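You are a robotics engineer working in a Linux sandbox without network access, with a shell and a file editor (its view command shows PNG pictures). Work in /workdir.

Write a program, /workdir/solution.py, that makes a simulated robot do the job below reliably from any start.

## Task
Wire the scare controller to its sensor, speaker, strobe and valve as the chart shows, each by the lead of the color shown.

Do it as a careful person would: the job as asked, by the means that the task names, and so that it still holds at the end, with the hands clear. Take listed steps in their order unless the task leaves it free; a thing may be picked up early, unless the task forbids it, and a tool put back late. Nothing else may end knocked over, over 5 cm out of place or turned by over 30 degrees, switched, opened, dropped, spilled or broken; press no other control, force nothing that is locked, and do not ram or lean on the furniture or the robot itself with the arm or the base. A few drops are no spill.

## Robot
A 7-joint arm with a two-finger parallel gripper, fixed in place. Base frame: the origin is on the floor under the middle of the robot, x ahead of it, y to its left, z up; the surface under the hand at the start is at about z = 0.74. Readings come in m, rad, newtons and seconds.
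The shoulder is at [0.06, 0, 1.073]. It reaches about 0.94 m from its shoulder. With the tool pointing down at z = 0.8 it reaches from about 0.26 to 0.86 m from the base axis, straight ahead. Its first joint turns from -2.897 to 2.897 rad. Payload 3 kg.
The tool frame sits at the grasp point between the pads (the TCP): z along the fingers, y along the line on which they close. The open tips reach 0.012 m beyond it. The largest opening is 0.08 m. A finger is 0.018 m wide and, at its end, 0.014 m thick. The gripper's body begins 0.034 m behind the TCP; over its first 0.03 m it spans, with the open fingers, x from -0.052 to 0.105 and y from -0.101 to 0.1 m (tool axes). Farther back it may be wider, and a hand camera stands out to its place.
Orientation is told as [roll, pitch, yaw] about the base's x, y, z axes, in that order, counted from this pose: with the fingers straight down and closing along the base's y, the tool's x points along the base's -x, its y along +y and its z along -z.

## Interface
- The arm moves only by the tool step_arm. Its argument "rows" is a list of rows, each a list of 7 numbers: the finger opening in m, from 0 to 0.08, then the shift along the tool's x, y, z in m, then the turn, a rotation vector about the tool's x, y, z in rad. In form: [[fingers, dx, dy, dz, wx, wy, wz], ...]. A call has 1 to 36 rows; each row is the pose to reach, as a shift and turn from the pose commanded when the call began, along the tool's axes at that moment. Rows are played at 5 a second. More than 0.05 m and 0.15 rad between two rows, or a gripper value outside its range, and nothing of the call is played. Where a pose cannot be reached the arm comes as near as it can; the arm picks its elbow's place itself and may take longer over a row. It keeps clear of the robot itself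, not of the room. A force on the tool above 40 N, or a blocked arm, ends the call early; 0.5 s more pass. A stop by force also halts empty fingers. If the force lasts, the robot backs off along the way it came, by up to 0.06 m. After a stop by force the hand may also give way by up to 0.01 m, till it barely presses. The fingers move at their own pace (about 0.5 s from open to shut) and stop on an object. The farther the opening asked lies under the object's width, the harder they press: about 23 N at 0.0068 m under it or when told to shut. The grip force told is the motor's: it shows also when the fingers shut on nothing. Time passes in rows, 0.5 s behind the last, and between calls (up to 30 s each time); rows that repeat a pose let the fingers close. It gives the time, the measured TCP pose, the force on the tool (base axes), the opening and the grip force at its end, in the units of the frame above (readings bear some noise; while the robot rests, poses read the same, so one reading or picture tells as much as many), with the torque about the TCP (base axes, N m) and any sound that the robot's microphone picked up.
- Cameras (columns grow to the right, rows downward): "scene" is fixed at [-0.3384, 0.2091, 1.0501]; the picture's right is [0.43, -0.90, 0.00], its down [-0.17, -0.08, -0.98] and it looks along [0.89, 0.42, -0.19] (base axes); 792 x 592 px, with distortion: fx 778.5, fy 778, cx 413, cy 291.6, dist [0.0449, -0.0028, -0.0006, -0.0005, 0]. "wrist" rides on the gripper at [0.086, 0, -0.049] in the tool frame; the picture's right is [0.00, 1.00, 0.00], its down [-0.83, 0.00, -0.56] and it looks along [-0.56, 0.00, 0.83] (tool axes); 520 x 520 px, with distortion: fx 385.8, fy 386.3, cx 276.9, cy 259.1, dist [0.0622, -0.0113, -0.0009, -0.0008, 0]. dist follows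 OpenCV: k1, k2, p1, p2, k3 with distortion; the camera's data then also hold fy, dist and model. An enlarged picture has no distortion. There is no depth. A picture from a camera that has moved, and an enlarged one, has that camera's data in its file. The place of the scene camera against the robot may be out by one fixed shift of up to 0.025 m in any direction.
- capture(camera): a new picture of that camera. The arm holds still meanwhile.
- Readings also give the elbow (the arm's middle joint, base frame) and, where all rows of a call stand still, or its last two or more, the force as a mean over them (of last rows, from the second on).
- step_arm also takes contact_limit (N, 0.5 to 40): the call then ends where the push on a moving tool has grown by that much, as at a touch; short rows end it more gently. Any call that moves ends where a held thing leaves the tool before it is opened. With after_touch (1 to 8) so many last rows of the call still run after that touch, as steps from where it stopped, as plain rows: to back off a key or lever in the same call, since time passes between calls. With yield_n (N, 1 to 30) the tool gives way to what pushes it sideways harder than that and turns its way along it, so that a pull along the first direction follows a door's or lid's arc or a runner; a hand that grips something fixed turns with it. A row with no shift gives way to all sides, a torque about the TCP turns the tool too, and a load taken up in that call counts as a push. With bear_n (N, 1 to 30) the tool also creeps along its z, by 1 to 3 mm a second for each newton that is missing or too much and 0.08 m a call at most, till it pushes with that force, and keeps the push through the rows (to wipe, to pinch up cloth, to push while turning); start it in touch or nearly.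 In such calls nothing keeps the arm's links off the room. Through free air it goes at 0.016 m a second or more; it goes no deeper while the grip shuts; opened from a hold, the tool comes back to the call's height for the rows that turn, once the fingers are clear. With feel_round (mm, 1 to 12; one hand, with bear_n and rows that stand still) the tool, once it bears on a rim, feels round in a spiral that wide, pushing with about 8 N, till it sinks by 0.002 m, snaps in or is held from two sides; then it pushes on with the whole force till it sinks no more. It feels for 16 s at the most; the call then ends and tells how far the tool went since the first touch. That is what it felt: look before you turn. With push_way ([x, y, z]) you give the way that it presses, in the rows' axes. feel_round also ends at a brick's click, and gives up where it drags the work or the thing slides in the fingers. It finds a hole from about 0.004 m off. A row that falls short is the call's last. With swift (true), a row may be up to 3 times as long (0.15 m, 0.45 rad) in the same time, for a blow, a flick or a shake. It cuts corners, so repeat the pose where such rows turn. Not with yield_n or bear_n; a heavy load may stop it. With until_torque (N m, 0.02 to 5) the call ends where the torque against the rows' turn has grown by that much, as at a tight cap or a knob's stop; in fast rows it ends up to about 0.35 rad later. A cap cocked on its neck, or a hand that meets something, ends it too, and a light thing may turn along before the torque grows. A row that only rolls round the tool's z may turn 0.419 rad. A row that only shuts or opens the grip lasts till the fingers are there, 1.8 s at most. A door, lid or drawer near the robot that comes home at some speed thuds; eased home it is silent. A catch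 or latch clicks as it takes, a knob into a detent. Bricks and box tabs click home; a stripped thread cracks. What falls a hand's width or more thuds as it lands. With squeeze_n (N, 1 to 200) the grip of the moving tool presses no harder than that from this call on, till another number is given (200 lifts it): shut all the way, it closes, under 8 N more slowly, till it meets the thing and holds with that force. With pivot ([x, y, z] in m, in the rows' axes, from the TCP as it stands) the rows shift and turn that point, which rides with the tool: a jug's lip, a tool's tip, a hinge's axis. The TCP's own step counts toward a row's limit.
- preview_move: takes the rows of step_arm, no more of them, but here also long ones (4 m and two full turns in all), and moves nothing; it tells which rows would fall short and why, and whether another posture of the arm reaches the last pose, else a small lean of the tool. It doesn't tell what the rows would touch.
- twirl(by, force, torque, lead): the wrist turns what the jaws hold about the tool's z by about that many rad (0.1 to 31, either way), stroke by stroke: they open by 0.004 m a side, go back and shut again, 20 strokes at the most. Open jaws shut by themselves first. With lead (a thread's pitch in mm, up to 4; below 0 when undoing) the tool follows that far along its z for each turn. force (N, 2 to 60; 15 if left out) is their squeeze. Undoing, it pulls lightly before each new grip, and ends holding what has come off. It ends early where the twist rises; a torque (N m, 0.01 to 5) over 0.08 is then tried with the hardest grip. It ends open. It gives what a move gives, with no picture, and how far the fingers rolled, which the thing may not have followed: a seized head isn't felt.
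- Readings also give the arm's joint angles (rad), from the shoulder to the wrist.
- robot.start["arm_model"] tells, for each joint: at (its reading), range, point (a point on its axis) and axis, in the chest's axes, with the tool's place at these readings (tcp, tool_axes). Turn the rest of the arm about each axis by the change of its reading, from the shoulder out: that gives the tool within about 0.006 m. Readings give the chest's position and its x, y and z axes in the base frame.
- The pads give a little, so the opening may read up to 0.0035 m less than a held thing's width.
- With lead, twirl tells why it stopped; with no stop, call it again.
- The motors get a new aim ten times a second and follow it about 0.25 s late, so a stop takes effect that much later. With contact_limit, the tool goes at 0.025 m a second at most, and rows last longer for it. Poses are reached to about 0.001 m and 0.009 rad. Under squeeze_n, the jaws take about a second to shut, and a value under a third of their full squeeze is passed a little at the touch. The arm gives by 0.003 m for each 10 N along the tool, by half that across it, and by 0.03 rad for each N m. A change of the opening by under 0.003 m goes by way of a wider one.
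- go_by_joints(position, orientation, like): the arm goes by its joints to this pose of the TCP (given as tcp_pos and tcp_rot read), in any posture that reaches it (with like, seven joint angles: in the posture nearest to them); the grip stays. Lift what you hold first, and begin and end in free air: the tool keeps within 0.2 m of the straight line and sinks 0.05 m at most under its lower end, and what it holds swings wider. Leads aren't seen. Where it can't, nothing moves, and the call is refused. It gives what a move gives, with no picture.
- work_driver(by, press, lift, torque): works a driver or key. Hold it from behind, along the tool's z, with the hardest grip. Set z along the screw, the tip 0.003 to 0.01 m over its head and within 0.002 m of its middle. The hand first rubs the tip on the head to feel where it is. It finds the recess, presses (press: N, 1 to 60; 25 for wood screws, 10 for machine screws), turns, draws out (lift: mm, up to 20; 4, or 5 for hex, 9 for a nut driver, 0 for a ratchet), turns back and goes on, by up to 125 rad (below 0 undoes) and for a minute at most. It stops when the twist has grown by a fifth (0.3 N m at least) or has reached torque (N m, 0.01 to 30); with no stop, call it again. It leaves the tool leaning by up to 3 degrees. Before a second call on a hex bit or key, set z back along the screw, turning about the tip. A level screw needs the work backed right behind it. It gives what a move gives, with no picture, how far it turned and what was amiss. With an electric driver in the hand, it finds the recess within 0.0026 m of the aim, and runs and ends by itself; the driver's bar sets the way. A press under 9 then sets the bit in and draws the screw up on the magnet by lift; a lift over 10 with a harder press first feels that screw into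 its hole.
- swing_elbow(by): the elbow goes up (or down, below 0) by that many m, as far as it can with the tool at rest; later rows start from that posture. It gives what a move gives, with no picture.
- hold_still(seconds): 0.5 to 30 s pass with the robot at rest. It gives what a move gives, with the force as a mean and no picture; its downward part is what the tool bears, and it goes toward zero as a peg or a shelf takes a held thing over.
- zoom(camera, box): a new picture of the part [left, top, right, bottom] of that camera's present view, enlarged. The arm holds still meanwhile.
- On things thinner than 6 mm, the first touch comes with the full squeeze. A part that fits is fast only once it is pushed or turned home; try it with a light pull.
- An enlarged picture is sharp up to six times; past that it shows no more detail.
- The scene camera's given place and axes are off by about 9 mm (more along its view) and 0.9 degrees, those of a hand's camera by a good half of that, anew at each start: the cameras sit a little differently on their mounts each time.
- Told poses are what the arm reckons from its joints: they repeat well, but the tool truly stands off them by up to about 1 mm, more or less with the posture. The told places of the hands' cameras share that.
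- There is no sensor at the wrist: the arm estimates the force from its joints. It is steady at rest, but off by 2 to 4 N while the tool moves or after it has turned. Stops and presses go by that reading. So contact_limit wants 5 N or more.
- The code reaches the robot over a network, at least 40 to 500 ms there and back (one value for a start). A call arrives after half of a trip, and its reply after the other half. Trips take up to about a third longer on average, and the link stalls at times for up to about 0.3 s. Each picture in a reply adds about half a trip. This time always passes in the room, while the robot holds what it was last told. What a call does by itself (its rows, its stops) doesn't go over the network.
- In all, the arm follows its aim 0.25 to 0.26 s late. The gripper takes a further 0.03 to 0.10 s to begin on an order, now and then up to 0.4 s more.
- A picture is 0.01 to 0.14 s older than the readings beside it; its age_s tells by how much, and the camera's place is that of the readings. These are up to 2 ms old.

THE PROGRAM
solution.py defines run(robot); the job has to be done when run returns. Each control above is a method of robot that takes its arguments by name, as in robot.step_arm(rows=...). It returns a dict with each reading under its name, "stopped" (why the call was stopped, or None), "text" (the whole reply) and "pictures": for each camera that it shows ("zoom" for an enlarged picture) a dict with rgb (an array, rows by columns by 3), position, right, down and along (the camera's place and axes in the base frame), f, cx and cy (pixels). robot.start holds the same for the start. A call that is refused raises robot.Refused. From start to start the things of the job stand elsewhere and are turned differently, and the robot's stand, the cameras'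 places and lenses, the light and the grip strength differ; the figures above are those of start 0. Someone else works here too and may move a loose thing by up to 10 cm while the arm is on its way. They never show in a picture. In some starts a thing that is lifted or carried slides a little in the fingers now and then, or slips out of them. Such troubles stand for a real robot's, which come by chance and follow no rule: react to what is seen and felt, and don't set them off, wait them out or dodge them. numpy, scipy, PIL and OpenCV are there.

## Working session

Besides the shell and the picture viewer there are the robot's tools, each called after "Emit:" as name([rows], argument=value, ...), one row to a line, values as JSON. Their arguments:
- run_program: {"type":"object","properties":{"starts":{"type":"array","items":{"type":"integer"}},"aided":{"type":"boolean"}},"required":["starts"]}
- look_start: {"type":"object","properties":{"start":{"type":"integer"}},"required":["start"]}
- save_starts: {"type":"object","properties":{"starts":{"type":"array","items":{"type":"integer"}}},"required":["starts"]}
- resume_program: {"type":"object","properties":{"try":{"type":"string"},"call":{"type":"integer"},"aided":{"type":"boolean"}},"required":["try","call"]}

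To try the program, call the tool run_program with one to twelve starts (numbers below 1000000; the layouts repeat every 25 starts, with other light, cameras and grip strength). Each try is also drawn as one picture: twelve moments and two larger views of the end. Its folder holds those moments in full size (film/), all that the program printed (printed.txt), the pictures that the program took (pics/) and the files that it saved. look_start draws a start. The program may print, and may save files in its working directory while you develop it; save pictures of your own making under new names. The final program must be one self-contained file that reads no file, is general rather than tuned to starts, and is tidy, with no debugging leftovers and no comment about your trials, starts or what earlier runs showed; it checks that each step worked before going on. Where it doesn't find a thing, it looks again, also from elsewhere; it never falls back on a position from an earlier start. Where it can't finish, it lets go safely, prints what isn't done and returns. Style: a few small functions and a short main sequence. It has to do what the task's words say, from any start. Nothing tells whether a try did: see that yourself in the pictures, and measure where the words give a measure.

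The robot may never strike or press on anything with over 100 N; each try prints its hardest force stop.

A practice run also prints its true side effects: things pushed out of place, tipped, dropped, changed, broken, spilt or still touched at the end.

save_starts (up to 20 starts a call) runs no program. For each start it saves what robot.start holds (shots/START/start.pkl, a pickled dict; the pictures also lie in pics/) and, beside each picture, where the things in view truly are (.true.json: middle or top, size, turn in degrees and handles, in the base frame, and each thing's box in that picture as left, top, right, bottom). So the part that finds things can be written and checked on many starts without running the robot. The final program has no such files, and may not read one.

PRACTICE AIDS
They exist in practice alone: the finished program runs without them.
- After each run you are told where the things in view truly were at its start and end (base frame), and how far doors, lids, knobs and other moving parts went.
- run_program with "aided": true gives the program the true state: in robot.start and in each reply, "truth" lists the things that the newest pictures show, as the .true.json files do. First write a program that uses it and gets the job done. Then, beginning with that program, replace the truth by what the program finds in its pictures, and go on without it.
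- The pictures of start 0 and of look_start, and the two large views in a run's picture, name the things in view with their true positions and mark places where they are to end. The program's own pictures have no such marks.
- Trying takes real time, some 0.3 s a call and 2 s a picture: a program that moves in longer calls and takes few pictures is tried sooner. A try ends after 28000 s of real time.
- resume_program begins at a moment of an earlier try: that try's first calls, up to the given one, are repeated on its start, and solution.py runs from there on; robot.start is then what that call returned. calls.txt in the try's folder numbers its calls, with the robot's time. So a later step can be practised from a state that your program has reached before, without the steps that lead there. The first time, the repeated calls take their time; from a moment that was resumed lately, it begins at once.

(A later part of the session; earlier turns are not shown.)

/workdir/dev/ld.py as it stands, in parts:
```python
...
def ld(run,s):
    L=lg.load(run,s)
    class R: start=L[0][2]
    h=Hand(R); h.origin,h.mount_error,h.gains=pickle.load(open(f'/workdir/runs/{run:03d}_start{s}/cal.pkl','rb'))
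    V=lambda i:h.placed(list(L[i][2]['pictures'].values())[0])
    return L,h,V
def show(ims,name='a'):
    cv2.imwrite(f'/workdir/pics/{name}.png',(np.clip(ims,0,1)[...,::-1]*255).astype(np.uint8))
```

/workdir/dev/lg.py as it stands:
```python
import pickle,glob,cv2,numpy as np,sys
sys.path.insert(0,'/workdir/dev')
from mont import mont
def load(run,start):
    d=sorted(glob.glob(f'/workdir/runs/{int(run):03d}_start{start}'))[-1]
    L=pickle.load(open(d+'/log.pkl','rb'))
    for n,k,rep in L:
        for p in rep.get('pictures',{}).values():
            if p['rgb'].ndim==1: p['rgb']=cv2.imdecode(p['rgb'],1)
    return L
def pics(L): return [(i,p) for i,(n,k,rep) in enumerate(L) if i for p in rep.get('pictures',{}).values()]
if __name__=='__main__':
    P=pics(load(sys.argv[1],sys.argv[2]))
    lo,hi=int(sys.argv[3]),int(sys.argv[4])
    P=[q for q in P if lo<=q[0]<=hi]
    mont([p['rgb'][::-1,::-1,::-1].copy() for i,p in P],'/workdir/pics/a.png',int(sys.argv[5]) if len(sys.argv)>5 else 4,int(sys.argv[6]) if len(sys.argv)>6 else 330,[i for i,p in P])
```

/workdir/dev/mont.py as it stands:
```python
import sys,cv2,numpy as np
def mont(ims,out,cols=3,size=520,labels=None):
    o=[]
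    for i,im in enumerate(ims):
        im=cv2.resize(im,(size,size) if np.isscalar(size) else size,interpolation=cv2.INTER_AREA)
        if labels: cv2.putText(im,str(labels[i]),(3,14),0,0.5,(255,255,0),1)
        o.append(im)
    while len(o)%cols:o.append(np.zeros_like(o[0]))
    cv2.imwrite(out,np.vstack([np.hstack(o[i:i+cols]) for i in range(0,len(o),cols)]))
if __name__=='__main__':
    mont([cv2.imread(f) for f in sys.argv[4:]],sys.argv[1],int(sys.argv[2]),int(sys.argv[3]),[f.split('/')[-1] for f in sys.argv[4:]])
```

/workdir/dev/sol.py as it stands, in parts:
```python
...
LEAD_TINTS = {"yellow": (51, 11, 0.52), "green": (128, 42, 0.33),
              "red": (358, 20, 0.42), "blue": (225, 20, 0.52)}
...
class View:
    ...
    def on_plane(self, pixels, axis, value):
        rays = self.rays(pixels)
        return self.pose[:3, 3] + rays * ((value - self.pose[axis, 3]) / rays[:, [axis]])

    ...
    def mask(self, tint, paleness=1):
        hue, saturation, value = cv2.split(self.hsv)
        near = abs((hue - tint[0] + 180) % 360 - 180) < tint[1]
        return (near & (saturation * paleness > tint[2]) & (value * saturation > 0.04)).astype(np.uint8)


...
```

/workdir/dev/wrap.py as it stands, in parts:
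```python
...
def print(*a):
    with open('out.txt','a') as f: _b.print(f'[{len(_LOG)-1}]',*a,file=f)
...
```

```bash
cd /workdir && sed -n 420,1000p dev/sol.py
```

```text
    beyond = abs(points) - BODY + 0.0022
    body = np.linalg.norm(np.maximum(beyond, 0), axis=-1) + np.minimum(beyond.max(-1), 0) - 0.0022
    radius = np.interp(points[..., 0], (BOOT_END - 0.001, BOOT_END, -BODY[0]), (0.002, 0.0028, 0.004))
    tail = np.maximum(np.linalg.norm(points[..., 1:], axis=-1) - radius, points[..., 0])
    return np.minimum(body, tail)


def outline_rays(view, plug, sheen):
    """Rays along the outline of the plug's color near it, except where another lead hides it."""
    far_half = np.arange(len(view.rgb))[:, None] > len(view.rgb) * 0.49
    mask = view.mask(LEAD_TINTS[plug.lead.color], np.where(far_half, sheen, 1))
    pieces = cv2.connectedComponents(cv2.morphologyEx(mask, cv2.MORPH_OPEN, disk(5)))[1]
    middle = view.pixels(apply(plug.pose, PLUG_CORE)).astype(int).clip(0, len(mask) - 1)
    mask = (np.isin(pieces, pieces[middle[..., 1], middle[..., 0]]) & (pieces > 0)).astype(np.uint8)
    others = sum(view.mask(tint) for color, tint in LEAD_TINTS.items() if color != plug.lead.color)
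    others = cv2.dilate(cv2.morphologyEx(others, cv2.MORPH_OPEN, disk(5)), disk(11))
    rows, columns = np.nonzero(cv2.morphologyEx(mask, cv2.MORPH_GRADIENT, disk(3)) > others)
    if len(rows) < 50:
        raise Setback(f"the {plug.lead.color} plug isn't in sight")
    return view.rays(np.c_[columns, rows][::7])


def fit_plug(view, plug, leeway, sheen=1):
    """The pose near the plug's at which its shape meets its outline in the picture.

    sheen tells how much paler its top may look, as it does at a grazing angle.
    """
    rays, eye = outline_rays(view, plug, sheen), view.pose[:3, 3]
    depths = np.linalg.norm(plug.pose[:3, 3] - eye) + np.linspace(-0.035, 0.025, 61)
    lines = eye + rays[:, None] * depths[:, None]

    def pose_of(x):
        return plug.pose @ make_pose(*(x * leeway).reshape(2, 3))

    def misses(x, lines, scale):
        gaps = plug_distance(apply(inverse(pose_of(x)), lines)).min(1) / scale
        return np.r_[gaps / np.hypot(1, gaps), x]

    x = np.zeros(6)
    for scale in (0.003, 0.001, 0.0004):
        local = apply(inverse(pose_of(x)), lines)
        gaps = plug_distance(local)
        along = local[np.arange(len(local)), gaps.argmin(1), 0]
        near = lines[(abs(gaps.min(1)) < 0.002 + 2 * scale) & (along > BOOT_END)]
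        fit = least_squares(misses, x, args=(near, scale), diff_step=None, max_nfev=15)
        x = fit.x
    inside = apply(pose_of(x), PLUG_CORE)
    if (abs(fit.fun[:-6]) < 0.7).sum() < max(40, len(near) / 2) or \
            view.sample(view.mask(LEAD_TINTS[plug.lead.color]), inside).mean() < 0.5:
        raise Setback(f"the {plug.lead.color} plug isn't where it was expected")
    return Plug(plug.lead, pose_of(x))


def plug_template(yaw):
    """Weights on the map that favor a plug's shape and an empty rim around it."""
    span = np.arange(-30, 31) * 0.001
    local = apply(flat_pose((0, 0, 0), -yaw), lattice(span, span, 0))
    gap = np.where(local[..., 0] > -0.03, plug_distance(local), 1)
    inside, rim = gap < 0, (gap > 0.001) & (gap < 0.006)
    return inside / inside.sum() - rim / rim.sum()


def find_plugs(lead, masks):
    """The lead's plugs on the map; where another lead lies, a plug may be hidden."""
    picture = 0.6 * masks[lead.color] + 0.4 * np.minimum(sum(masks.values()), 1)
    yaws = range(0, 360, 10)
    scores = np.array([cv2.filter2D(picture, -1, plug_template(yaw)) for yaw in yaws])
    for _ in range(2):
        turn, x, y = np.unravel_index(scores.argmax(), scores.shape)
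        if scores[turn, x, y] > 0.55:
            yield Plug(lead, flat_pose((MAP_X[x], MAP_Y[y], BODY[2]), yaws[turn]))
        scores[:, max(x - 20, 0):x + 21, max(y - 20, 0):y + 21] = 0


def read_scene(views, leads):
    """The loose plugs, how far the others stand out of their jacks, and maps of the leads."""
    table = lattice(MAP_X, MAP_Y, BODY[2])
    off_tray = (table[..., 0] > TRAY[2] + 0.004) | (table[..., 1] < TRAY[1])
    masks = {color: off_tray * np.max([view.sample(view.mask(tint), table) for view in views], axis=0)
             for color, tint in LEAD_TINTS.items()}
    bulk = {color: mask + 2 * cv2.morphologyEx(mask, cv2.MORPH_OPEN, disk(9))
            for color, mask in masks.items()}
    scene = Scene([], {}, masks, {color: sum(bulk.values()) - bulk[color] for color in bulk})
    eye = views[0].pose[:3, 3]
    for plug in (plug for lead in leads for plug in find_plugs(lead, masks)):
        x, y, _ = eye + (plug.pose[:3, 3] - eye) * (eye[2] - JACK_Z) / (eye[2] - BODY[2])
        jack = min(plug.lead.jacks, key=lambda jack: abs(JACK_X[jack] - x))
        if abs(JACK_X[jack] - x) < 0.008 and y > -0.028 and plug.pose[1, 0] > 0.8:
            scene.plugged[jack] = -y - BODY[0]
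        else:
            scene.loose.append(plug)
    return scene


def ends_of(scene, lead):
    """The places of the lead's ends that are in sight."""
    return ([plug.pose[:3, 3] for plug in scene.loose if plug.lead == lead]
            + [jack_place(jack) for jack in lead.jacks if jack in scene.plugged])


def survey(hand, leads):
    """Look over the table, from other places too while a plug is missing."""
    hand.opening, scenes = 0.08, {}
    for x, lean in ((-0.01, -15), (-0.08, -8), (0.06, 0)):
        hand.aim((x, -0.13, 0), 0.58, lean=lean)
        scene = read_scene([hand.look((side, -0.13, 0), 0.42) for side in (-0.18, 0.18)], leads)
        scenes.setdefault(len(scene.loose) + len(scene.plugged), scene)
        if len(JACK_X) in scenes:
            break
    return scenes[max(scenes)]


# ---------------------------------------------------------------- planning

def hand_points(opening):
    """Points on the fingers, the gripper's body, the camera and the wrist, in the tool's frame."""
    sides = np.array([-1, 1])
    parts = (lattice((-0.009, 0.009), np.linspace(-1, 1, 7) * (opening / 2 + 0.014), (0.012, 0)),
             lattice((-0.009, 0.009), sides * (opening / 2 + 0.024), -0.022),
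             lattice((-0.02, 0, 0.02), np.linspace(-0.101, 0.101, 17), -0.034),
             lattice((-0.032, 0.032), np.linspace(-0.101, 0.101, 17), -0.05),
             lattice((-0.052, 0.07, 0.105), np.linspace(-0.021, 0.021, 4), -0.038),
             lattice(sides * 0.06, sides * 0.06, -0.2))
    return np.concatenate([part.reshape(-1, 3) for part in parts])


def has_room(hand, scene, pose, opening, margin):
    """Whether the arm reaches the pose with the hand clear of all solids and plugged-in plugs."""
    blocks = np.array([*SOLIDS, *((JACK_X[jack] - 0.007, -0.04, JACK_X[jack] + 0.007, 0, 0.043)
                                  for jack in scene.plugged)])
    points = apply(pose, hand_points(opening))[:, None]
    gaps = np.maximum((blocks[:, :2] - points[..., :2]).max(-1), (points - blocks[:, 2:]).max(-1))
    return gaps.min() > margin and hand.reaches(pose)


def clutter(scene, lead, pose, length, width):
    """How much of the other leads lies in a rectangle around the pose."""
    points = apply(pose, lattice(np.linspace(-0.5, 0.5, 11) * length, np.linspace(-0.5, 0.5, 21) * width, 0))
    cells = ((points[..., 1::-1] - (MAP_Y[0], MAP_X[0])) * 1000).astype(np.float32)
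    return cv2.remap(scene.clutter[lead.color], cells, None, cv2.INTER_LINEAR).mean()


def side_pose(pose, turn=0):
    """The tool's pose for holding the sides of a plug that lies on the table."""
    return tool_pose((*apply(pose, (-0.005, 0, 0))[:2], GRASP_Z), heading(pose[:3, 0]) + turn)


def plug_grasps(plug):
    """Ways to take a plug: by its sides, or by its ends with the fingers over pin and boot."""
    for turn in (0, -12, 12):
        yield Grasp(abs(turn) / 40, SIDES, side_pose(plug.pose, turn), plug)
        yield Grasp(1 + abs(turn) / 40, REVERSED, side_pose(plug.pose @ flat_pose((0, 0, 0), 180), turn), plug)
    for side, turn, lean, back in product((-90, 90), (0, -8, 8, -16, 16, -28, 28, -48, 48), (LEAN, 25), (0.005, 0.008)):
        yaw = heading(plug.pose[:3, 0]) + side + turn
        place = apply(flat_pose((*plug.pose[:2, 3], 0.0225 if abs(turn) < 40 else GRASP_Z), yaw), (-back, 0, 0))
        yield Grasp(1.1 + abs(turn) / 60 + (lean - LEAN) / 30 + (back - 0.005) * 80, ENDS,
                    tool_pose(place, yaw, lean), plug)


def cord_points(scene, lead):
    x, y = np.nonzero((scene.masks[lead.color] > 0.5) & (MAP_Y < 0))
    return np.c_[MAP_X[x], MAP_Y[y]]


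def cord_grasps(scene, plug):
    """Ways to take a straight piece of the plug's cord, to draw the plug out by it."""
    points = cord_points(scene, plug.lead)
    for point in points[::40]:
        near = points[np.linalg.norm(points - point, axis=1) < 0.014]
        _, spread, axes = np.linalg.svd(near - near.mean(0), full_matrices=False)
        distance = np.linalg.norm(point - plug.pose[:2, 3])
        if len(near) > 40 and spread[1] < 0.22 * spread[0] and -0.235 < point[1] < -0.07 and distance < 0.24:
            for turn in (0, 180):
                pose = tool_pose((*near.mean(0), 0.0135), heading(axes[0]) + turn, lean=3)
                yield Grasp(2 + 4 * distance, CORD, pose, plug)


def rated(hand, scene, grasps, margin):
    """The grasps that have room, dearer for other leads under the fingers or on the plug."""
    for grasp in grasps:
        if has_room(hand, scene, grasp.pose, grasp.hold.opening, margin):
            under = clutter(scene, grasp.plug.lead, grasp.pose, 0.024, grasp.hold.opening + 0.03)
            on_plug = clutter(scene, *grasp.plug, 0.026, 0.008)
            extra = 60 * under if grasp.hold == CORD else 4 * under + 12 * on_plug
            yield grasp._replace(cost=grasp.cost + extra)


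def other_end(scene, plug):
    return max(ends_of(scene, plug.lead), key=lambda end: np.linalg.norm(end - plug.pose[:3, 3]))


def jack_for(scene, plug):
    """The left end of a lead goes to its left jack."""
    free = sorted((jack for jack in plug.lead.jacks if jack not in scene.plugged), key=JACK_X.get)
    return free[0 if plug.pose[0, 3] < other_end(scene, plug)[0] else -1]


def home_pose(hand, jack, held=None):
    """The tool's pose with the held plug home, rolled about the pin as far as the arm needs."""
    if held is None:
        held = inverse(side_pose(np.eye(4))) @ make_pose((0, 0, BODY[2]))
    for roll in np.radians(range(0, 31, 3)):
        pose = flat_pose(jack_place(jack), 90) @ make_pose((-BODY[0], 0, 0), (-roll, 0, 0)) @ inverse(held)
        if hand.reaches(pose):
            break
    return pose


def pieces(scene, lead):
    """Into how many pieces the leads that lie on top of this one cut it on the map."""
    stats = cv2.connectedComponentsWithStats((scene.masks[lead.color] > 0.5).astype(np.uint8))[2]
    return (stats[1:, cv2.CC_STAT_AREA] > 50).sum()


def agenda(scene, leads, history):
    """Pairs of a lead and whether to lay it aside, the most pressing first.

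    A lead that got under a plugged-in one would pull that out again. So all leads but one are
    first laid aside, beyond the loops that are to come, and the topmost is always taken next.
    """
    count = {lead: len(scene.plugged.keys() & lead.jacks) for lead in leads}
    ys = {lead: cord_points(scene, lead)[:, 1] for lead in leads if not count[lead] and ends_of(scene, lead)}
    near = sorted((lead for lead in ys if (ys[lead] > LOOP_Y).sum() > 100),
                  key=lambda lead: (pieces(scene, lead), ys[lead].mean()))
    far = sorted(ys.keys() - near, key=lambda lead: (pieces(scene, lead), -ys[lead].mean()))
    pairs = ([(lead, False) for lead in leads if count[lead] == 1]
             + [(lead, True) for lead in near[:-1] if history[lead, "aside"] < 4]
             + [(lead, False) for lead in near + far])
    return sorted(pairs, key=lambda pair: sum(history[pair[0], hold] for hold in HOLDS) // 4)


def steps_for(hand, scene, lead, aside):
    """The possible next steps with a lead: to lay an end aside, make room for it or plug it in."""
    for plug in (plug for plug in scene.loose if plug.lead == lead):
        x, y, _ = plug.pose[:3, 3]
        grasps = list(rated(hand, scene, [*plug_grasps(plug), *cord_grasps(scene, plug)], 0.002))
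        cramped = all(grasp.hold != SIDES for grasp in grasps)
        if aside or cramped:
            bonus = 4 * (cramped or y > LOOP_Y - 0.01) - 3 * abs(x)
        else:
            bonus = 3 * np.linalg.norm(jack_place(jack_for(scene, plug)) - other_end(scene, plug))
        for grasp in grasps:
            aim = "aside" if aside else "in" if grasp.hold == SIDES else "room"
            yield Step(aim, grasp._replace(cost=grasp.cost - bonus))
    ends, points = ends_of(scene, lead), cord_points(scene, lead)
    if len(ends) == 1:  # the other plug is hidden, somewhere past the last that shows of the cord
        distances = np.linalg.norm(points - ends[0][:2], axis=1)
        hidden = Plug(lead, make_pose((*points[np.argmax(distances * (distances < 0.38))], 0)))
        for grasp in rated(hand, scene, cord_grasps(scene, hidden), 0.002):
            yield Step("room", grasp._replace(cost=grasp.cost - 4))


def choose_step(hand, scene, leads, history):
    """The cheapest step with the most pressing lead; holds that have failed count as dearer."""
    for lead, aside in agenda(scene, leads, history):
        steps = list(steps_for(hand, scene, lead, aside))
        if steps:
            return min(steps, key=lambda step: step.grasp.cost + history[lead, step.grasp.hold] ** 2 / 2)
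    raise Setback("no loose plug can be taken")


def free_spot(hand, scene, grasp, aside):
    """The tool's pose for laying a held plug where its sides can be taken, with its cord straight."""
    plug, anchor = grasp.plug, other_end(scene, grasp.plug)
    lying = flat_pose(plug.pose[:3, 3], heading(plug.pose[:3, 0]))
    side, span = np.sign(lying[0, 3] - anchor[0]), np.linalg.norm(lying[:3, 3] - anchor)

    def cost(spot):
        away = spot[:3, 3] - anchor
        length = np.linalg.norm(away)
        if anchor[2] == JACK_Z:
            strain = abs(length - min(span, 0.27))
        else:
            strain = max(0.38 - length, 0) + max(0.14 - side * spot[0, 3], 0)
        return (10 * (strain + clutter(scene, plug.lead, spot, 0.06, 0.07))
                + 3 * clutter(scene, plug.lead, spot, 0.04, 0.016)
                + 2 * np.linalg.norm((spot - lying)[:3, 3]) - 2 * spot[:3, 0] @ away / length)

    spots = [flat_pose((x, y, lying[2, 3]), yaw) for x, y, yaw in product(
        np.arange(-0.27, 0.28, 0.02), np.arange(-0.215, LOOP_Y - 0.015 if aside else -0.12, 0.01),
        range(0, 181, 20))]
    for spot in sorted(spots, key=cost):
        pose = spot @ inverse(lying) @ grasp.pose
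        if has_room(hand, scene, pose, grasp.hold.opening, 0.008) and all(
                has_room(hand, scene, side_pose(spot, turn), SIDES.opening, 0.015) for turn in (-15, 15)):
            return pose
    raise Setback(f"there is no free spot for the {plug.lead.color} plug")


def drawn_spot(hand, scene, grasp):
    """The tool's pose for laying a held cord so that its plug is drawn toward the open table."""
    start, plug, anchor = grasp.pose[:3, 3], grasp.plug.pose[:3, 3], other_end(scene, grasp.plug)
    tether = max(np.linalg.norm(start - anchor), 0.12) if anchor[2] == JACK_Z else 1

    def cost(pose):
        drawn = np.linalg.norm(pose[:3, 3] - plug) - np.linalg.norm(start - plug)
        return 3 * abs(drawn - 0.07) + np.linalg.norm((pose[:2, 3] - (0, -0.2)) * (0.3, 1))

    spots = [moved(grasp.pose, (x, y - start[1], 0)) for x, y in product(
        np.arange(-0.14, 0.15, 0.02), np.arange(-0.22, -0.09, 0.02))]
    for pose in sorted(spots, key=cost):
        if np.linalg.norm(pose[:3, 3] - anchor) < tether and has_room(hand, scene, pose, CORD.opening, 0.008):
            return pose
    raise Setback(f"the {grasp.plug.lead.color} cord can't be drawn anywhere")


# ---------------------------------------------------------------- handling

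def lower(hand, pose):
    """Go down on the pose, and ease off where the fingers or their load touch something."""
    hand.go(moved(pose, (0, 0, 0.026)), 0.02)
    hand.settle(moved(pose, (0, 0, 0.016)), 0.0012)
    if not hand.shift((pose - hand.pose)[:3, 3], contact_limit=6):
        hand.shift((0, 0, 0.001))
    elif (hand.pose - pose)[2, 3] > 0.001:
        hand.shift((0, 0, (hand.pose - pose)[2, 3] + 0.0005))


def release(hand):
    """Open the fingers a little and lift them clear."""
    hand.grip(min(max(hand.opening, hand.reading["grip_width"] + 0.01), 0.08))
    hand.shift((0, 0, 0.012))
    hand.play(hand.path(at_height(hand.pose, max(hand.pose[2, 3], HOVER_Z)), 0.02))


def pick(hand, scene, grasp):
    """Look closely and take hold; give the grasp as it was made."""
    hand.opening = grasp.hold.opening
    hand.go(at_height(grasp.pose, HOVER_Z))
    if grasp.hold != CORD:
        plug = fit_plug(hand.look(grasp.plug.pose[:3, 3], 0.07), grasp.plug, ON_TABLE)
        alike = [other for other in plug_grasps(plug)
                 if other.hold == grasp.hold and other.pose[:3, 1] @ grasp.pose[:3, 1] > 0]
        grasp = min(rated(hand, scene, alike, 0), key=lambda other: other.cost, default=None)
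        if grasp is None:
            raise Setback(f"the hand has no room at the {plug.lead.color} plug")
    lower(hand, grasp.pose)
    if hand.grip(0) > grasp.hold.most:  # another cord is caught: pass over it
        hand.grip(grasp.hold.opening)
        hand.shift((0, 0, 0.0035))
        hand.grip(0)
    check_hold(hand, grasp)
    return grasp._replace(pose=hand.pose)


def check_hold(hand, grasp):
    if not grasp.hold.least < hand.reading["grip_width"] < grasp.hold.most:
        raise Setback(f"the {grasp.plug.lead.color} plug isn't held by its {grasp.hold.name}")


def lay_down(hand, scene, grasp, aside):
    """Bring the held end of a lead to a better place on the table."""
    spot = drawn_spot(hand, scene, grasp) if grasp.hold == CORD else free_spot(hand, scene, grasp, aside)
    hand.go(at_height(hand.pose, 0.06), 0.012)
    hand.go(at_height(spot, 0.06), 0.015)
    check_hold(hand, grasp)
    lower(hand, spot)
    release(hand)


def push_home(hand, home):
    """Push till the jack resists, and once more if the pin is in; tell whether the plug snapped in."""
    hand.heard = hand.heard.replace("snap", "")
    hand.shift((0, 0.035, 0), contact_limit=15)
    if "snap" not in hand.heard and (home - hand.pose)[1, 3] < 0.006:
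        hand.shift((0, 0.02, 0), contact_limit=24)
    return "snap" in hand.heard


def plug_in(hand, scene, grasp):
    """Carry the held plug to its jack, see how it sits in the fingers and push it home."""
    (lead, lying), jack = grasp.plug, jack_for(scene, grasp.plug)
    held = inverse(hand.pose) @ flat_pose((*lying[:2, 3], max(lying[2, 3], BODY[2])), heading(-hand.pose[:3, 0]))
    held[1, 3] = 0
    before = moved(home_pose(hand, jack, held), (0, -lead.pin - 0.018, 0))
    hand.go(at_height(moved(hand.pose, -0.015 * lying[:3, 0]), CARRY_Z), 0.015)
    hand.go(at_height(moved(before, (0, -0.03, 0)), CARRY_Z), 0.02)
    hand.go(before, 0.01)
    for x, z in ((0, 0), (0, 2), (0, -2), (2, 0), (-2, 0), (0, 4), (0, -4)):
        check_hold(hand, grasp)
        view = hand.look(apply(hand.pose, held[:3, 3]), 0.045)
        held = inverse(hand.pose) @ fit_plug(view, Plug(lead, hand.pose @ held), IN_FINGERS, 1.8).pose
        home = moved(home_pose(hand, jack, held), (x / 1000, 0, z / 1000))
        if not has_room(hand, scene, home, 2 * BODY[1], -0.001):
            raise Setback(f"the {lead.color} plug has slid too far in the fingers")
        hand.settle(moved(home, (0, -lead.pin - 0.006, 0)), 0.0007)
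        if push_home(hand, home):
            return release(hand)
        hand.shift((0, (home - hand.pose)[1, 3] - lead.pin - 0.008, 0))
    raise Setback(f"the {lead.color} plug doesn't go into {jack}")


def press_again(hand, jack, gap):
    """Take a plug that stands in its jack and push it home."""
    pose = moved(home_pose(hand, jack), (0, -gap, 0))
    hand.opening = 0.022
    hand.go(at_height(pose, HOVER_Z))
    hand.settle(pose, 0.001)
    hand.grip(0)
    push_home(hand, pose)
    release(hand)


def let_go(hand):
    """After a setback: lay down what is held, away from the boxes, and lift the hand."""
    if hand.opening == 0 and hand.reading["grip_width"] > CORD.least and hand.pose[2, 3] > 0.035:
        hand.shift((0, min(-0.14 - hand.pose[1, 3], 0), 0), contact_limit=20)
        hand.shift((0, 0, 0.01 - hand.pose[2, 3]), contact_limit=7)
        hand.shift((0, 0, 0.001))
    release(hand)


# ---------------------------------------------------------------- the job

def take_step(hand, scene, step, history):
    aim, (_, hold, _, (lead, _)) = step
    history[lead, aim] += 1
    history[lead, hold] += 1  # counts as failed till it is done
    grasp = pick(hand, scene, step.grasp)
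    if aim == "in":
        plug_in(hand, scene, grasp)
    else:
        lay_down(hand, scene, grasp, aim == "aside")
    history[lead, hold] = history[lead, SIDES] = 0


def wire(hand, leads):
    """Look and do one step, over and over; give the jacks that are left without their plug."""
    history, known, doubtful = Counter(), set(), set()
    for _ in range(50):
        try:
            scene = survey(hand, leads)
            if hand.heard.count("pop") > len(known - scene.plugged.keys()):
                doubtful |= known
            doubtful |= {jack for jack, gap in scene.plugged.items() if gap > 0.001 and not history[jack]}
            known, hand.heard = set(scene.plugged), ""
            for jack in doubtful & known:
                history[jack] += 1
                press_again(hand, jack, max(scene.plugged[jack], 0))
            if doubtful:
                doubtful = set()
            elif known == JACK_X.keys():
                return []
            else:
                take_step(hand, scene, choose_step(hand, scene, leads, history), history)
        except Setback as setback:
            print("Setback:", setback)
            let_go(hand)
    return sorted(JACK_X.keys() - survey(hand, leads).plugged)


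def run(robot):
    hand = Hand(robot)
    try:
        hand.origin = find_row(hand)
        calibrate(hand)
        missing = wire(hand, read_chart(hand))
        print("Not plugged in: " + ", ".join(missing) if missing else "All four leads are plugged in.")
    except (Setback, robot.Refused) as trouble:
        let_go(hand)
        print("The wiring isn't done:", trouble)
```

```bash
cd /workdir && cat dev/build.sh dev/trace.py dev/wrap.py dev/ld.py dev/ed.py dev/ev.py dev/sm.sh dev/tr.sh dev/ov.py dev/pm.py; ls runs | tail -30
```

```text
cd /workdir; cat dev/sol.py ${1:+dev/$1.py} dev/trace.py dev/wrap.py > solution.py; python3 -m py_compile solution.py


_play=Hand.play
def _p(self,steps,**o):
    r=_play(self,steps,**o); q=self.reading
    print('   mv',np.round(self.pose[:3,3]*1000,1),'yaw %.0f'%heading(-self.pose[:3,0]),(q['stopped'] or '')[11:60],'F',q['force'],'w',q['grip_width'],q.get('heard',''),'SHORT' if 'out of reach' in q['text'] else '')
    return r
Hand.play=_p
_fit=fit_plug
def fit_plug(view,plug,*a):
    r=_fit(view,plug,*a); d=inverse(plug.pose)@r.pose
    print('  fit',plug.lead.color,np.round(r.pose[:3,3]*1000,1),'hd %.0f'%heading(r.pose[:3,0]),'d',np.round(d[:3,3]*1000,1),np.round(np.degrees(rotvec_of(d)),1))
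    return r
_cg=choose_step
def choose_step(hand,scene,leads,failures):
    st=_cg(hand,scene,leads,failures); g=st.grasp
    print('CHOOSE',g.plug.lead.color,g.hold.name,np.round(g.pose[:3,3]*1000),'yaw %.0f'%heading(-g.pose[:3,0]),'cost %.2f'%g.cost, jack_for(scene,g.plug) if st.aim=='in' else st.aim,[int(pieces(scene,l)) for l in leads])
    return st
_rs=read_scene
def read_scene(views,leads):
    s=_rs(views,leads)
    print('SCENE t=%.0f'%[r for n,k,r in _LOG if 't' in r][-1]['t'],' '.join('%s(%.0f,%.0f,%.0f)'%(p.lead.color[0],p.pose[0,3]*1000,p.pose[1,3]*1000,heading(p.pose[:3,0])) for p in s.loose),{k:round(float(v)*1000,1) for k,v in s.plugged.items()})
    return s
_cal=calibrate
def calibrate(hand):
    _cal(hand); print('CAL',np.round(hand.origin[:3,3],4),round(heading(hand.origin[:3,0]),2),np.round(hand.gains,2))
    _pk.dump((hand.origin,hand.mount_error,hand.gains),open('cal.pkl','wb'))
class _Abort(BaseException): pass
_sv=survey; _lgo=let_go; _N=[0]
def let_go(hand):
    _N[0]+=1; _lgo(hand)
def survey(hand,leads):
    s=_sv(hand,leads)
    if len(s.plugged)<8 and (_N[0]>=5 or hand.reading['t']>850) or hand.reading['t']>1000: print('ABORT'); raise _Abort()
    return s
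_ph=push_home
def push_home(hand,home):
    r=_ph(hand,home); print('PUSH',r,np.round((hand.pose-home)[:3,3]*1000,1)); return r
_pa=press_again
def press_again(hand,*a):
    print('PRESS',*a); return _pa(hand,*a)


import builtins as _b, pickle as _pk, zlib as _z, traceback as _tb
def print(*a):
    with open('out.txt','a') as f: _b.print(f'[{len(_LOG)-1}]',*a,file=f)
_LOG=[]
class _Rec:
    def __init__(s,r):
        s._r=r; s.start=r.start; s.Refused=r.Refused; _LOG.append(('start',{},r.start))
    def __getattr__(s,n):
        def f(**k):
            rep=getattr(s._r,n)(**k); _LOG.append((n,k,rep)); return rep
        return f
_run=run
def run(robot):
    try: _run(_Rec(robot))
    except _Abort: pass
    except Exception:
        print(_tb.format_exc()); raise
    finally:
        for n,k,rep in _LOG:
            for p in rep.get('pictures',{}).values():
                if p['rgb'].ndim==3: p['rgb']=cv2.imencode('.png',p['rgb'])[1].ravel()
        _pk.dump(_LOG,open('log.pkl','wb'))
import sys,pickle,glob; sys.path.insert(0,'/workdir/dev')
import lg
from sol import *
from mont import mont
leads=[Lead(c,*r) for c,r in zip(['yellow','green','red','blue'],CHART_ROWS)]
def ld(run,s):
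    L=lg.load(run,s)
    class R: start=L[0][2]
    h=Hand(R); h.origin,h.mount_error,h.gains=pickle.load(open(f'/workdir/runs/{run:03d}_start{s}/cal.pkl','rb'))
    V=lambda i:h.placed(list(L[i][2]['pictures'].values())[0])
    return L,h,V
def show(ims,name='a'):
    cv2.imwrite(f'/workdir/pics/{name}.png',(np.clip(ims,0,1)[...,::-1]*255).astype(np.uint8))
class Ed:
    def __init__(s,f='/workdir/dev/sol.py'): s.f=f; s.s=open(f).read()
    def r(s,a,b):
        assert s.s.count(a)==1,(s.s.count(a),a); s.s=s.s.replace(a,b)
    def fn(s,name,b):
        import re
        m=re.search(r'^( *)def '+name+r'\(',s.s,re.M); ind=len(m[1])
        e=re.compile(r'\n\n+ {0,%d}\S'%ind).search(s.s,m.end())
        s.s=s.s[:m.start()]+b.strip('\n')+(s.s[e.start():] if e else '\n')
    def w(s): open(s.f,'w').write(s.s)
import sys,glob,re
for d in sorted(glob.glob('/workdir/runs/%03d_start*'%int(sys.argv[1])),key=lambda d:int(d.split('start')[-1])):
    o=[];t=0;n=0
    for l in open(d+'/out.txt'):
        w=l.split()
        if 'CHOOSE' in l: o.append(w[2][0]+{'sides':'S','sides,':'R','ends':'E','cord':'C'}.get(w[3],'?')+('a' if 'aside' in l else ''))
        elif 'PUSH' in l and o: o[-1]+='+' if 'True' in l else '.'
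        elif 'PRESS' in l: o.append('press')
        elif 'Setback:' in l: o.append('!'+w[0])
        elif 'SCENE' in l: t=w[2]; n=l.count("':")
        elif re.search('ABORT|plugged in|done|Error',l): o.append(l.strip()[:60])
        if ' mv ' in l:
            for k in ('pop','thud','passed','SHORT'):
                if k in l: o.append(k+w[0])
    print(d.split('start')[-1],t,n,' '.join(o))
grep -E "CHOOSE|Setback|pop|thud|ABORT|plugged in|done|Error|SHORT${3}" /workdir/runs/$(printf %03d $1)_start$2/out.txt | cut -c1-170
awk -F'[][]' -v a=$3 -v b=$4 '($2>=a && $2<=b)' /workdir/runs/$(printf %03d $1)_start$2/out.txt | sed 's/the force on the tool//; s/ by as much//' | cut -c1-190
import sys,re; sys.path.insert(0,'/workdir/dev')
from ld import *
ims=[];lab=[];last=None
for a in sys.argv[1].split(','):
    p=a.split(':')
    if len(p)==3: run,s=int(p[0]),int(p[1])
    if len(p)==2: s=int(p[0])
    if (run,s)!=last: L,h,V=ld(run,s); last=(run,s); C=[int(m) for m in re.findall(r'\[(\d+)\] SCENE',open(f'/workdir/runs/{run:03d}_start{s}/out.txt').read())]
    for i in (C if p[-1]=='all' else [min(C,key=lambda c:abs(c-int(p[-1])))]):
        g=lattice(np.arange(-.36,.37,.001),np.arange(-.28,.05,.001),.0065)
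        A,B=[V(k).sample(V(k).rgb,g) for k in (i-1,i)]
        im=np.where((g[...,:1]<0),A,B).transpose(1,0,2)[::-1]
        ims.append(np.ascontiguousarray((np.clip(im*1.2,0,1)*255).astype(np.uint8)[...,::-1])); lab.append(f'{s}:{i}')
c=int(sys.argv[2]) if len(sys.argv)>2 else 3
w=1500//c
mont(ims,'/workdir/pics/a.png',c,(w,w*33//73),lab)
import sys; sys.path.insert(0,'/workdir/dev')
import lg
from mont import mont
ims=[];lab=[];last=None
for a in sys.argv[1].split(','):
    p=a.split(':')
    if len(p)==3: run,s=int(p[0]),int(p[1])
    if len(p)==2: s=int(p[0])
    if (run,s)!=last: A=lg.pics(lg.load(run,s)); last=(run,s)
    i,q=min(A,key=lambda q:abs(q[0]-int(p[-1])))
    ims.append(q['rgb'][::-1,::-1,::-1].copy()); lab.append(f'{s}:{i}')
mont(ims,'/workdir/pics/a.png',int(sys.argv[2]) if len(sys.argv)>2 else 4,int(sys.argv[3]) if len(sys.argv)>3 else 260,lab)
009_start2
009_start3
009_start4
009_start5
009_start6
009_start7
009_start8
009_start9
010_start1
010_start5
010_start8
011_start12
011_start5
011_start8
012_start1
012_start11
012_start12
012_start3
012_start5
012_start8
013_start0
013_start11
013_start13
013_start2
013_start3
013_start4
013_start5
013_start7
013_start8
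013_start9
```

```bash
cd /workdir && cat runs/013_start13/out.txt | cut -c1-150 | tail -12; cat > dev/t1.py <<'E'
from ld import *
L,h,V=ld(13,13)
ims=[]
for i in (20,22,24):
    v=V(i)
    bars=[]
    tot=np.zeros_like(v.rgb)
    for color,tint in LEAD_TINTS.items():
        m=v.mask(tint)
        tot[m>0]={'yellow':(1,1,0),'green':(0,1,0),'red':(1,0,0),'blue':(0,0,1)}[color]
        for o in cv2.findContours(m, cv2.RETR_EXTERNAL, cv2.CHAIN_APPROX_NONE)[0]:
            p=v.on_plane(o,1,.22); l,_,hh=np.ptp(p,axis=0)
            if l>.03: print(i,color,np.round([l,hh],3),np.round(p.mean(0),3), round(p[:,2].min(),3))
    ims.append(np.vstack([v.rgb[::-1,::-1],tot[::-1,::-1]]))
show(np.hstack(ims))
E
cd dev && python3 t1.py
```

```text
[11]    mv [ 89.4 -38.2 120.4] yaw 90  F [-2.4, 1.4, -3.5] w 0.08  
[13]    mv [-137.6  -64.7  197.1] yaw 60  F [-0.5, 0.2, -3.2] w 0.08  
[15]    mv [-129.4  -60.8  138.7] yaw 90  F [-5.2, 0.7, -3.1] w 0.08  
[17]    mv [  -0.5 -221.   120.4] yaw 90  F [-2.2, -2.0, -1.6] w 0.0499  
[18] CAL [0.3149 0.6899 0.7405] 0.15 [0.96 0.97 1.08]
[19]    mv [-4.000e-01 -1.544e+02  4.035e+02] yaw 90  F [-2.7, 2.5, -3.6] w 0.08  
[21]    mv [  80.5 -154.   403.6] yaw 90  F [-1.1, 2.0, -4.4] w 0.08  
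[23]    mv [ -80.9 -153.3  403.5] yaw 90  F [-2.7, 1.7, -2.4] w 0.08  
[25]    mv [ -80.7 -153.3  403.4] yaw 90  F [-2.4, 1.2, -2.7] w 0.08  
[26]    mv [ -80.5 -153.4  415.5] yaw 90  F [-3.6, 2.1, -3.0] w 0.08  
[27]    mv [ -80.5 -153.4  415.3] yaw 90  F [-3.6, 2.2, -2.5] w 0.08  
[27] The wiring isn't done: the chart can't be read
20 yellow [0.161 0.017] [-0.039  0.22   0.18 ] 0.171
20 green [0.047 0.013] [-0.106  0.22   0.124] 0.118
20 green [0.118 0.015] [-0.015  0.22   0.121] 0.113
20 green [0.168 0.056] [-0.272  0.22  -0.536] -0.552
20 green [0.043 0.004] [ 0.035  0.22  -0.552] -0.554
20 red [0.18  0.023] [-0.047  0.22   0.058] 0.046
20 blue [0.06  0.019] [ 0.016  0.22  -0.017] -0.028
20 blue [0.825 0.147] [-0.118  0.22  -0.476] -0.549
22 yellow [0.049 0.003] [-0.04  0.22  0.18] 0.178
22 yellow [0.038 0.012] [-0.099  0.22   0.181] 0.175
22 yellow [0.055 0.015] [0.018 0.22  0.178] 0.171
22 green [0.043 0.013] [-0.109  0.22   0.124] 0.117
22 green [0.054 0.015] [0.014 0.22  0.12 ] 0.112
22 green [0.454 0.077] [-0.247  0.22  -0.557] -0.574
22 red [0.179 0.023] [-0.053  0.22   0.058] 0.046
22 blue [0.039 0.017] [-0.139  0.22  -0.011] -0.02
22 blue [0.049 0.019] [ 0.008  0.22  -0.018] -0.027
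22 blue [0.64 0.13] [-0.126  0.22  -0.489] -0.572
24 yellow [0.161 0.017] [-0.042  0.22   0.18 ] 0.171
24 yellow [0.047 0.13 ] [-0.578  0.22  -0.406] -0.474
24 green [0.039 0.   ] [-0.069  0.22   0.123] 0.123
24 green [0.087 0.015] [0.002 0.22  0.121] 0.113
24 green [0.049 0.057] [-0.434  0.22   0.026] -0.002
24 green [0.425 0.07 ] [-0.038  0.22  -0.555] -0.568
24 red [0.181 0.022] [-0.04   0.22   0.058] 0.046
24 blue [0.044 0.017] [-0.115  0.22  -0.011] -0.019
24 blue [0.044 0.019] [ 0.036  0.22  -0.018] -0.028
24 blue [0.868 0.15 ] [-0.026  0.22  -0.478] -0.553
```

View /workdir/pics/a.png

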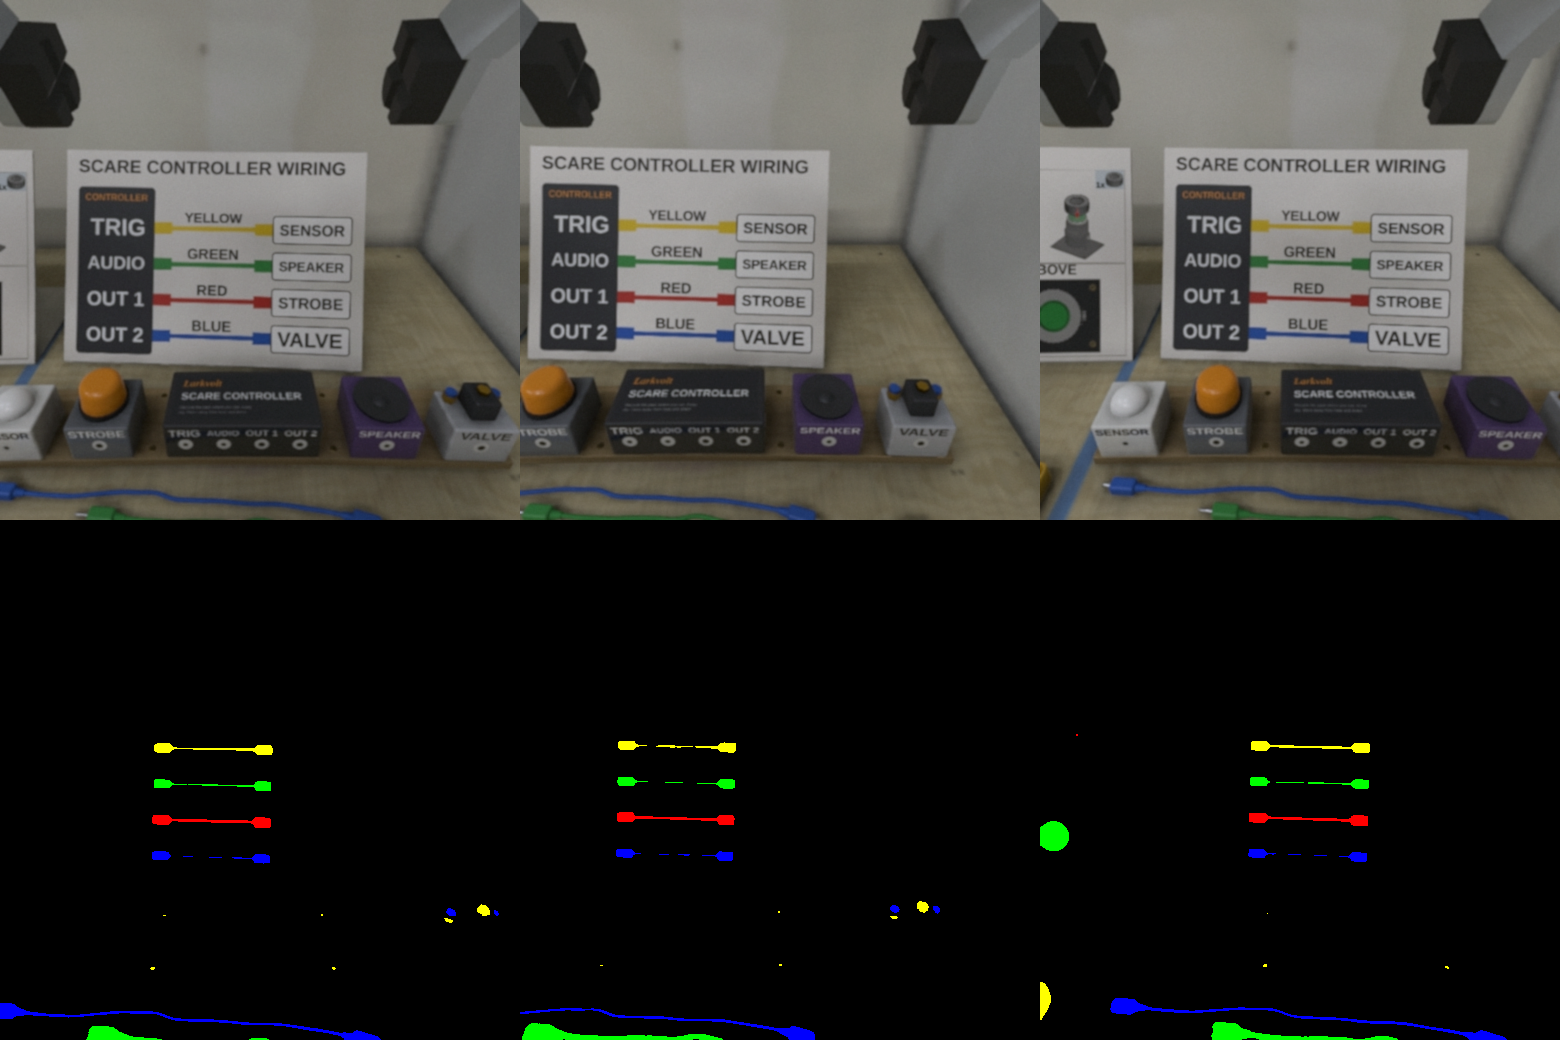

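```bash
cd /workdir/dev && cat > t1.py <<'E'
from ld import *
import re
for run,s in [(13,k) for k in (0,2,3,4,5,7,8,9,11,13)]+[(12,1),(12,12)]:
    L,h,V=ld(run,s)
    c=int(re.search(r'\[(\d+)\] CAL',open(f'/workdir/runs/{run:03d}_start{s}/out.txt').read())[1])
    idx=[i for i in range(c+1,c+8) if L[i][0]=='capture']
    for i in idx:
        v=V(i); o2=[]
        for color,tint in LEAD_TINTS.items():
            m=cv2.morphologyEx(v.mask(tint,1.4),cv2.MORPH_CLOSE,np.ones((1,25)))
            for o in cv2.findContours(m, cv2.RETR_EXTERNAL, cv2.CHAIN_APPROX_NONE)[0]:
                p=v.on_plane(o,1,.22); l,_,hh=np.ptp(p,axis=0)
                if l>.04 and p[:,2].min()>-.3: o2.append('%s %.0fx%.0f@(%.0f,%.0f)'%(color[0],l*1000,hh*1000,*p.mean(0)[::2]*1000))
        print(s,i,np.round(h.origin[:2,3],2),' '.join(o2))
E
python3 t1.py; python3 - <<'E'
import json,glob
for s in range(25):
    f=glob.glob(f'/workdir/shots/{s}/pics/*scene*.true.json')[0]
    t=json.load(open(f))
    if s==0: print(t if isinstance(t,dict) else t[:3]); print([x.get('name') for x in (t if isinstance(t,list) else t.get('things',[]))])
E
```

```text
0 20 [0.42 0.64] y 155x32@(-42,183) g 162x39@(-50,127) r 171x47@(-58,65) b 180x57@(-70,-4)
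2 21 [0.36 0.64] y 153x20@(91,194) g 159x23@(98,141) r 168x27@(105,81) b 177x31@(113,15) b 55x42@(-379,-102)
3 20 [0.37 0.59] y 152x23@(105,201) g 159x25@(107,150) r 169x30@(110,94) b 177x35@(113,31)
4 23 [0.27 0.69] y 166x22@(116,182) g 176x28@(118,125) r 185x33@(122,62) b 197x39@(127,-9) b 57x40@(-378,-102)
5 22 [0.22 0.64] y 163x21@(79,183) g 173x25@(81,127) r 182x29@(83,64) b 194x35@(85,-7) b 41x39@(-368,-93)
7 20 [0.27 0.69] y 168x17@(95,175) g 177x19@(100,116) r 188x22@(105,50) b 199x25@(113,-25)
8 21 [0.26 0.59] y 151x24@(-30,201) g 157x29@(-29,149) r 166x35@(-26,92) b 174x41@(-23,29) b 42x45@(-368,-97)
9 23 [0.21 0.69] y 162x18@(56,181) g 172x20@(58,124) r 180x24@(62,61) b 193x26@(66,-11) b 40x40@(-368,-92)
11 21 [0.36 0.69] y 148x16@(78,202) g 156x16@(81,151) r 163x18@(88,95) b 172x21@(92,32) b 42x42@(-369,-95)
13 20 [0.31 0.69] y 163x20@(-39,180) g 171x21@(-42,122) r 181x25@(-47,58) b 192x28@(-51,-14)
13 22 [0.31 0.69] y 163x18@(-37,180) g 170x20@(-45,122) r 181x25@(-53,58) b 191x28@(-63,-15)
13 24 [0.31 0.69] y 164x20@(-42,180) g 173x20@(-41,122) g 54x59@(-436,26) r 184x26@(-40,58) b 195x29@(-40,-14)
1 20 [0.32 0.59] y 153x15@(17,197) g 161x16@(18,144) r 170x19@(19,86) b 178x19@(20,20)
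1 22 [0.32 0.59] y 153x15@(24,197) g 160x16@(21,144) r 169x20@(19,85) b 178x22@(15,20)
1 24 [0.32 0.59] y 154x15@(10,197) g 162x16@(14,145) g 54x61@(-435,27) r 169x18@(19,87) b 179x19@(24,22)
12 20 [0.21 0.59] y 143x34@(-39,203) g 150x42@(-33,153) r 156x50@(-26,99) b 163x59@(-19,39) b 40x40@(-367,-94)
{'time_s': 0.0, 'things': [{'name': 'yellow lead', 'centre': [0.399, 0.471, 0.743], 'corners': [[0.239, 0.473, 0.746], [0.239, 0.473, 0.746], [0.559, 0.47, 0.746], [0.559, 0.47, 0.746]], 'top_z': 0.746, 'box': [408, 380, 522, 483]}, {'name': 'yellow plug', 'centre': [0.216, 0.473, 0.746], 'size': [0.013, 0.013, 0.05], 'yaw': -24.0, 'tilt': 90, 'foot_top_z': [0.74, 0.753], 'box': [379, 479, 410, 507]}, {'name': 'yellow plug', 'centre': [0.582, 0.469, 0.746], 'size': [0.013, 0.013, 0.05], 'yaw': 6.0, 'tilt': 90, 'foot_top_z': [0.74, 0.753], 'box': [519, 369, 533, 384]}, {'name': 'green lead', 'centre': [0.406, 0.6, 0.743], 'corners': [[0.247, 0.622, 0.746], [0.564, 0.578, 0.746], [0.564, 0.578, 0.746], [0.247, 0.622, 0.746]], 'top_z': 0.746, 'box': [272, 367, 442, 450]}, {'name': 'green plug', 'centre': [0.224, 0.625, 0.746], 'size': [0.013, 0.013, 0.05], 'yaw': 1.0, 'tilt': 90, 'foot_top_z': [0.74, 0.753], 'box': [232, 445, 272, 468]}, {'name': 'green plug', 'centre': [0.587, 0.575, 0.746], 'size': [0.013, 0.013, 0.05], 'yaw': 10.0, 'tilt': 90, 'foot_top_z': [0.74, 0.753], 'box': [439, 357, 460, 371]}, {'name': 'red lead', 'centre': [0.483, 0.442, 0.743], 'corners': [[0.323, 0.447, 0.746], [0.323, 0.447, 0.746], [0.642, 0.437, 0.746], [0.642, 0.437, 0.746]], 'top_z': 0.746, 'box': [471, 366, 565, 453]}, {'name': 'red plug', 'centre': [0.302, 0.448, 0.746], 'size': [0.013, 0.013, 0.046], 'yaw': -5.0, 'tilt': 90, 'foot_top_z': [0.74, 0.753], 'box': [448, 450, 472, 473]}, {'name':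 'red plug', 'centre': [0.663, 0.436, 0.746], 'size': [0.013, 0.013, 0.046], 'yaw': -21.0, 'tilt': 90, 'foot_top_z': [0.74, 0.753], 'box': [562, 356, 576, 370]}, {'name': 'blue lead', 'centre': [0.426, 0.541, 0.743], 'corners': [[0.266, 0.544, 0.746], [0.586, 0.537, 0.746], [0.586, 0.537, 0.746], [0.266, 0.544, 0.746]], 'top_z': 0.746, 'box': [352, 367, 478, 457]}, {'name': 'blue plug', 'centre': [0.246, 0.545, 0.746], 'size': [0.013, 0.013, 0.046], 'yaw': 16.0, 'tilt': 90, 'foot_top_z': [0.74, 0.753], 'box': [324, 452, 354, 477]}, {'name': 'blue plug', 'centre': [0.607, 0.537, 0.746], 'size': [0.013, 0.013, 0.046], 'yaw': 2.0, 'tilt': 90, 'foot_top_z': [0.74, 0.753], 'box': [474, 357, 490, 371]}]}
['yellow lead', 'yellow plug', 'yellow plug', 'green lead', 'green plug', 'green plug', 'red lead', 'red plug', 'red plug', 'blue lead', 'blue plug', 'blue plug']
```

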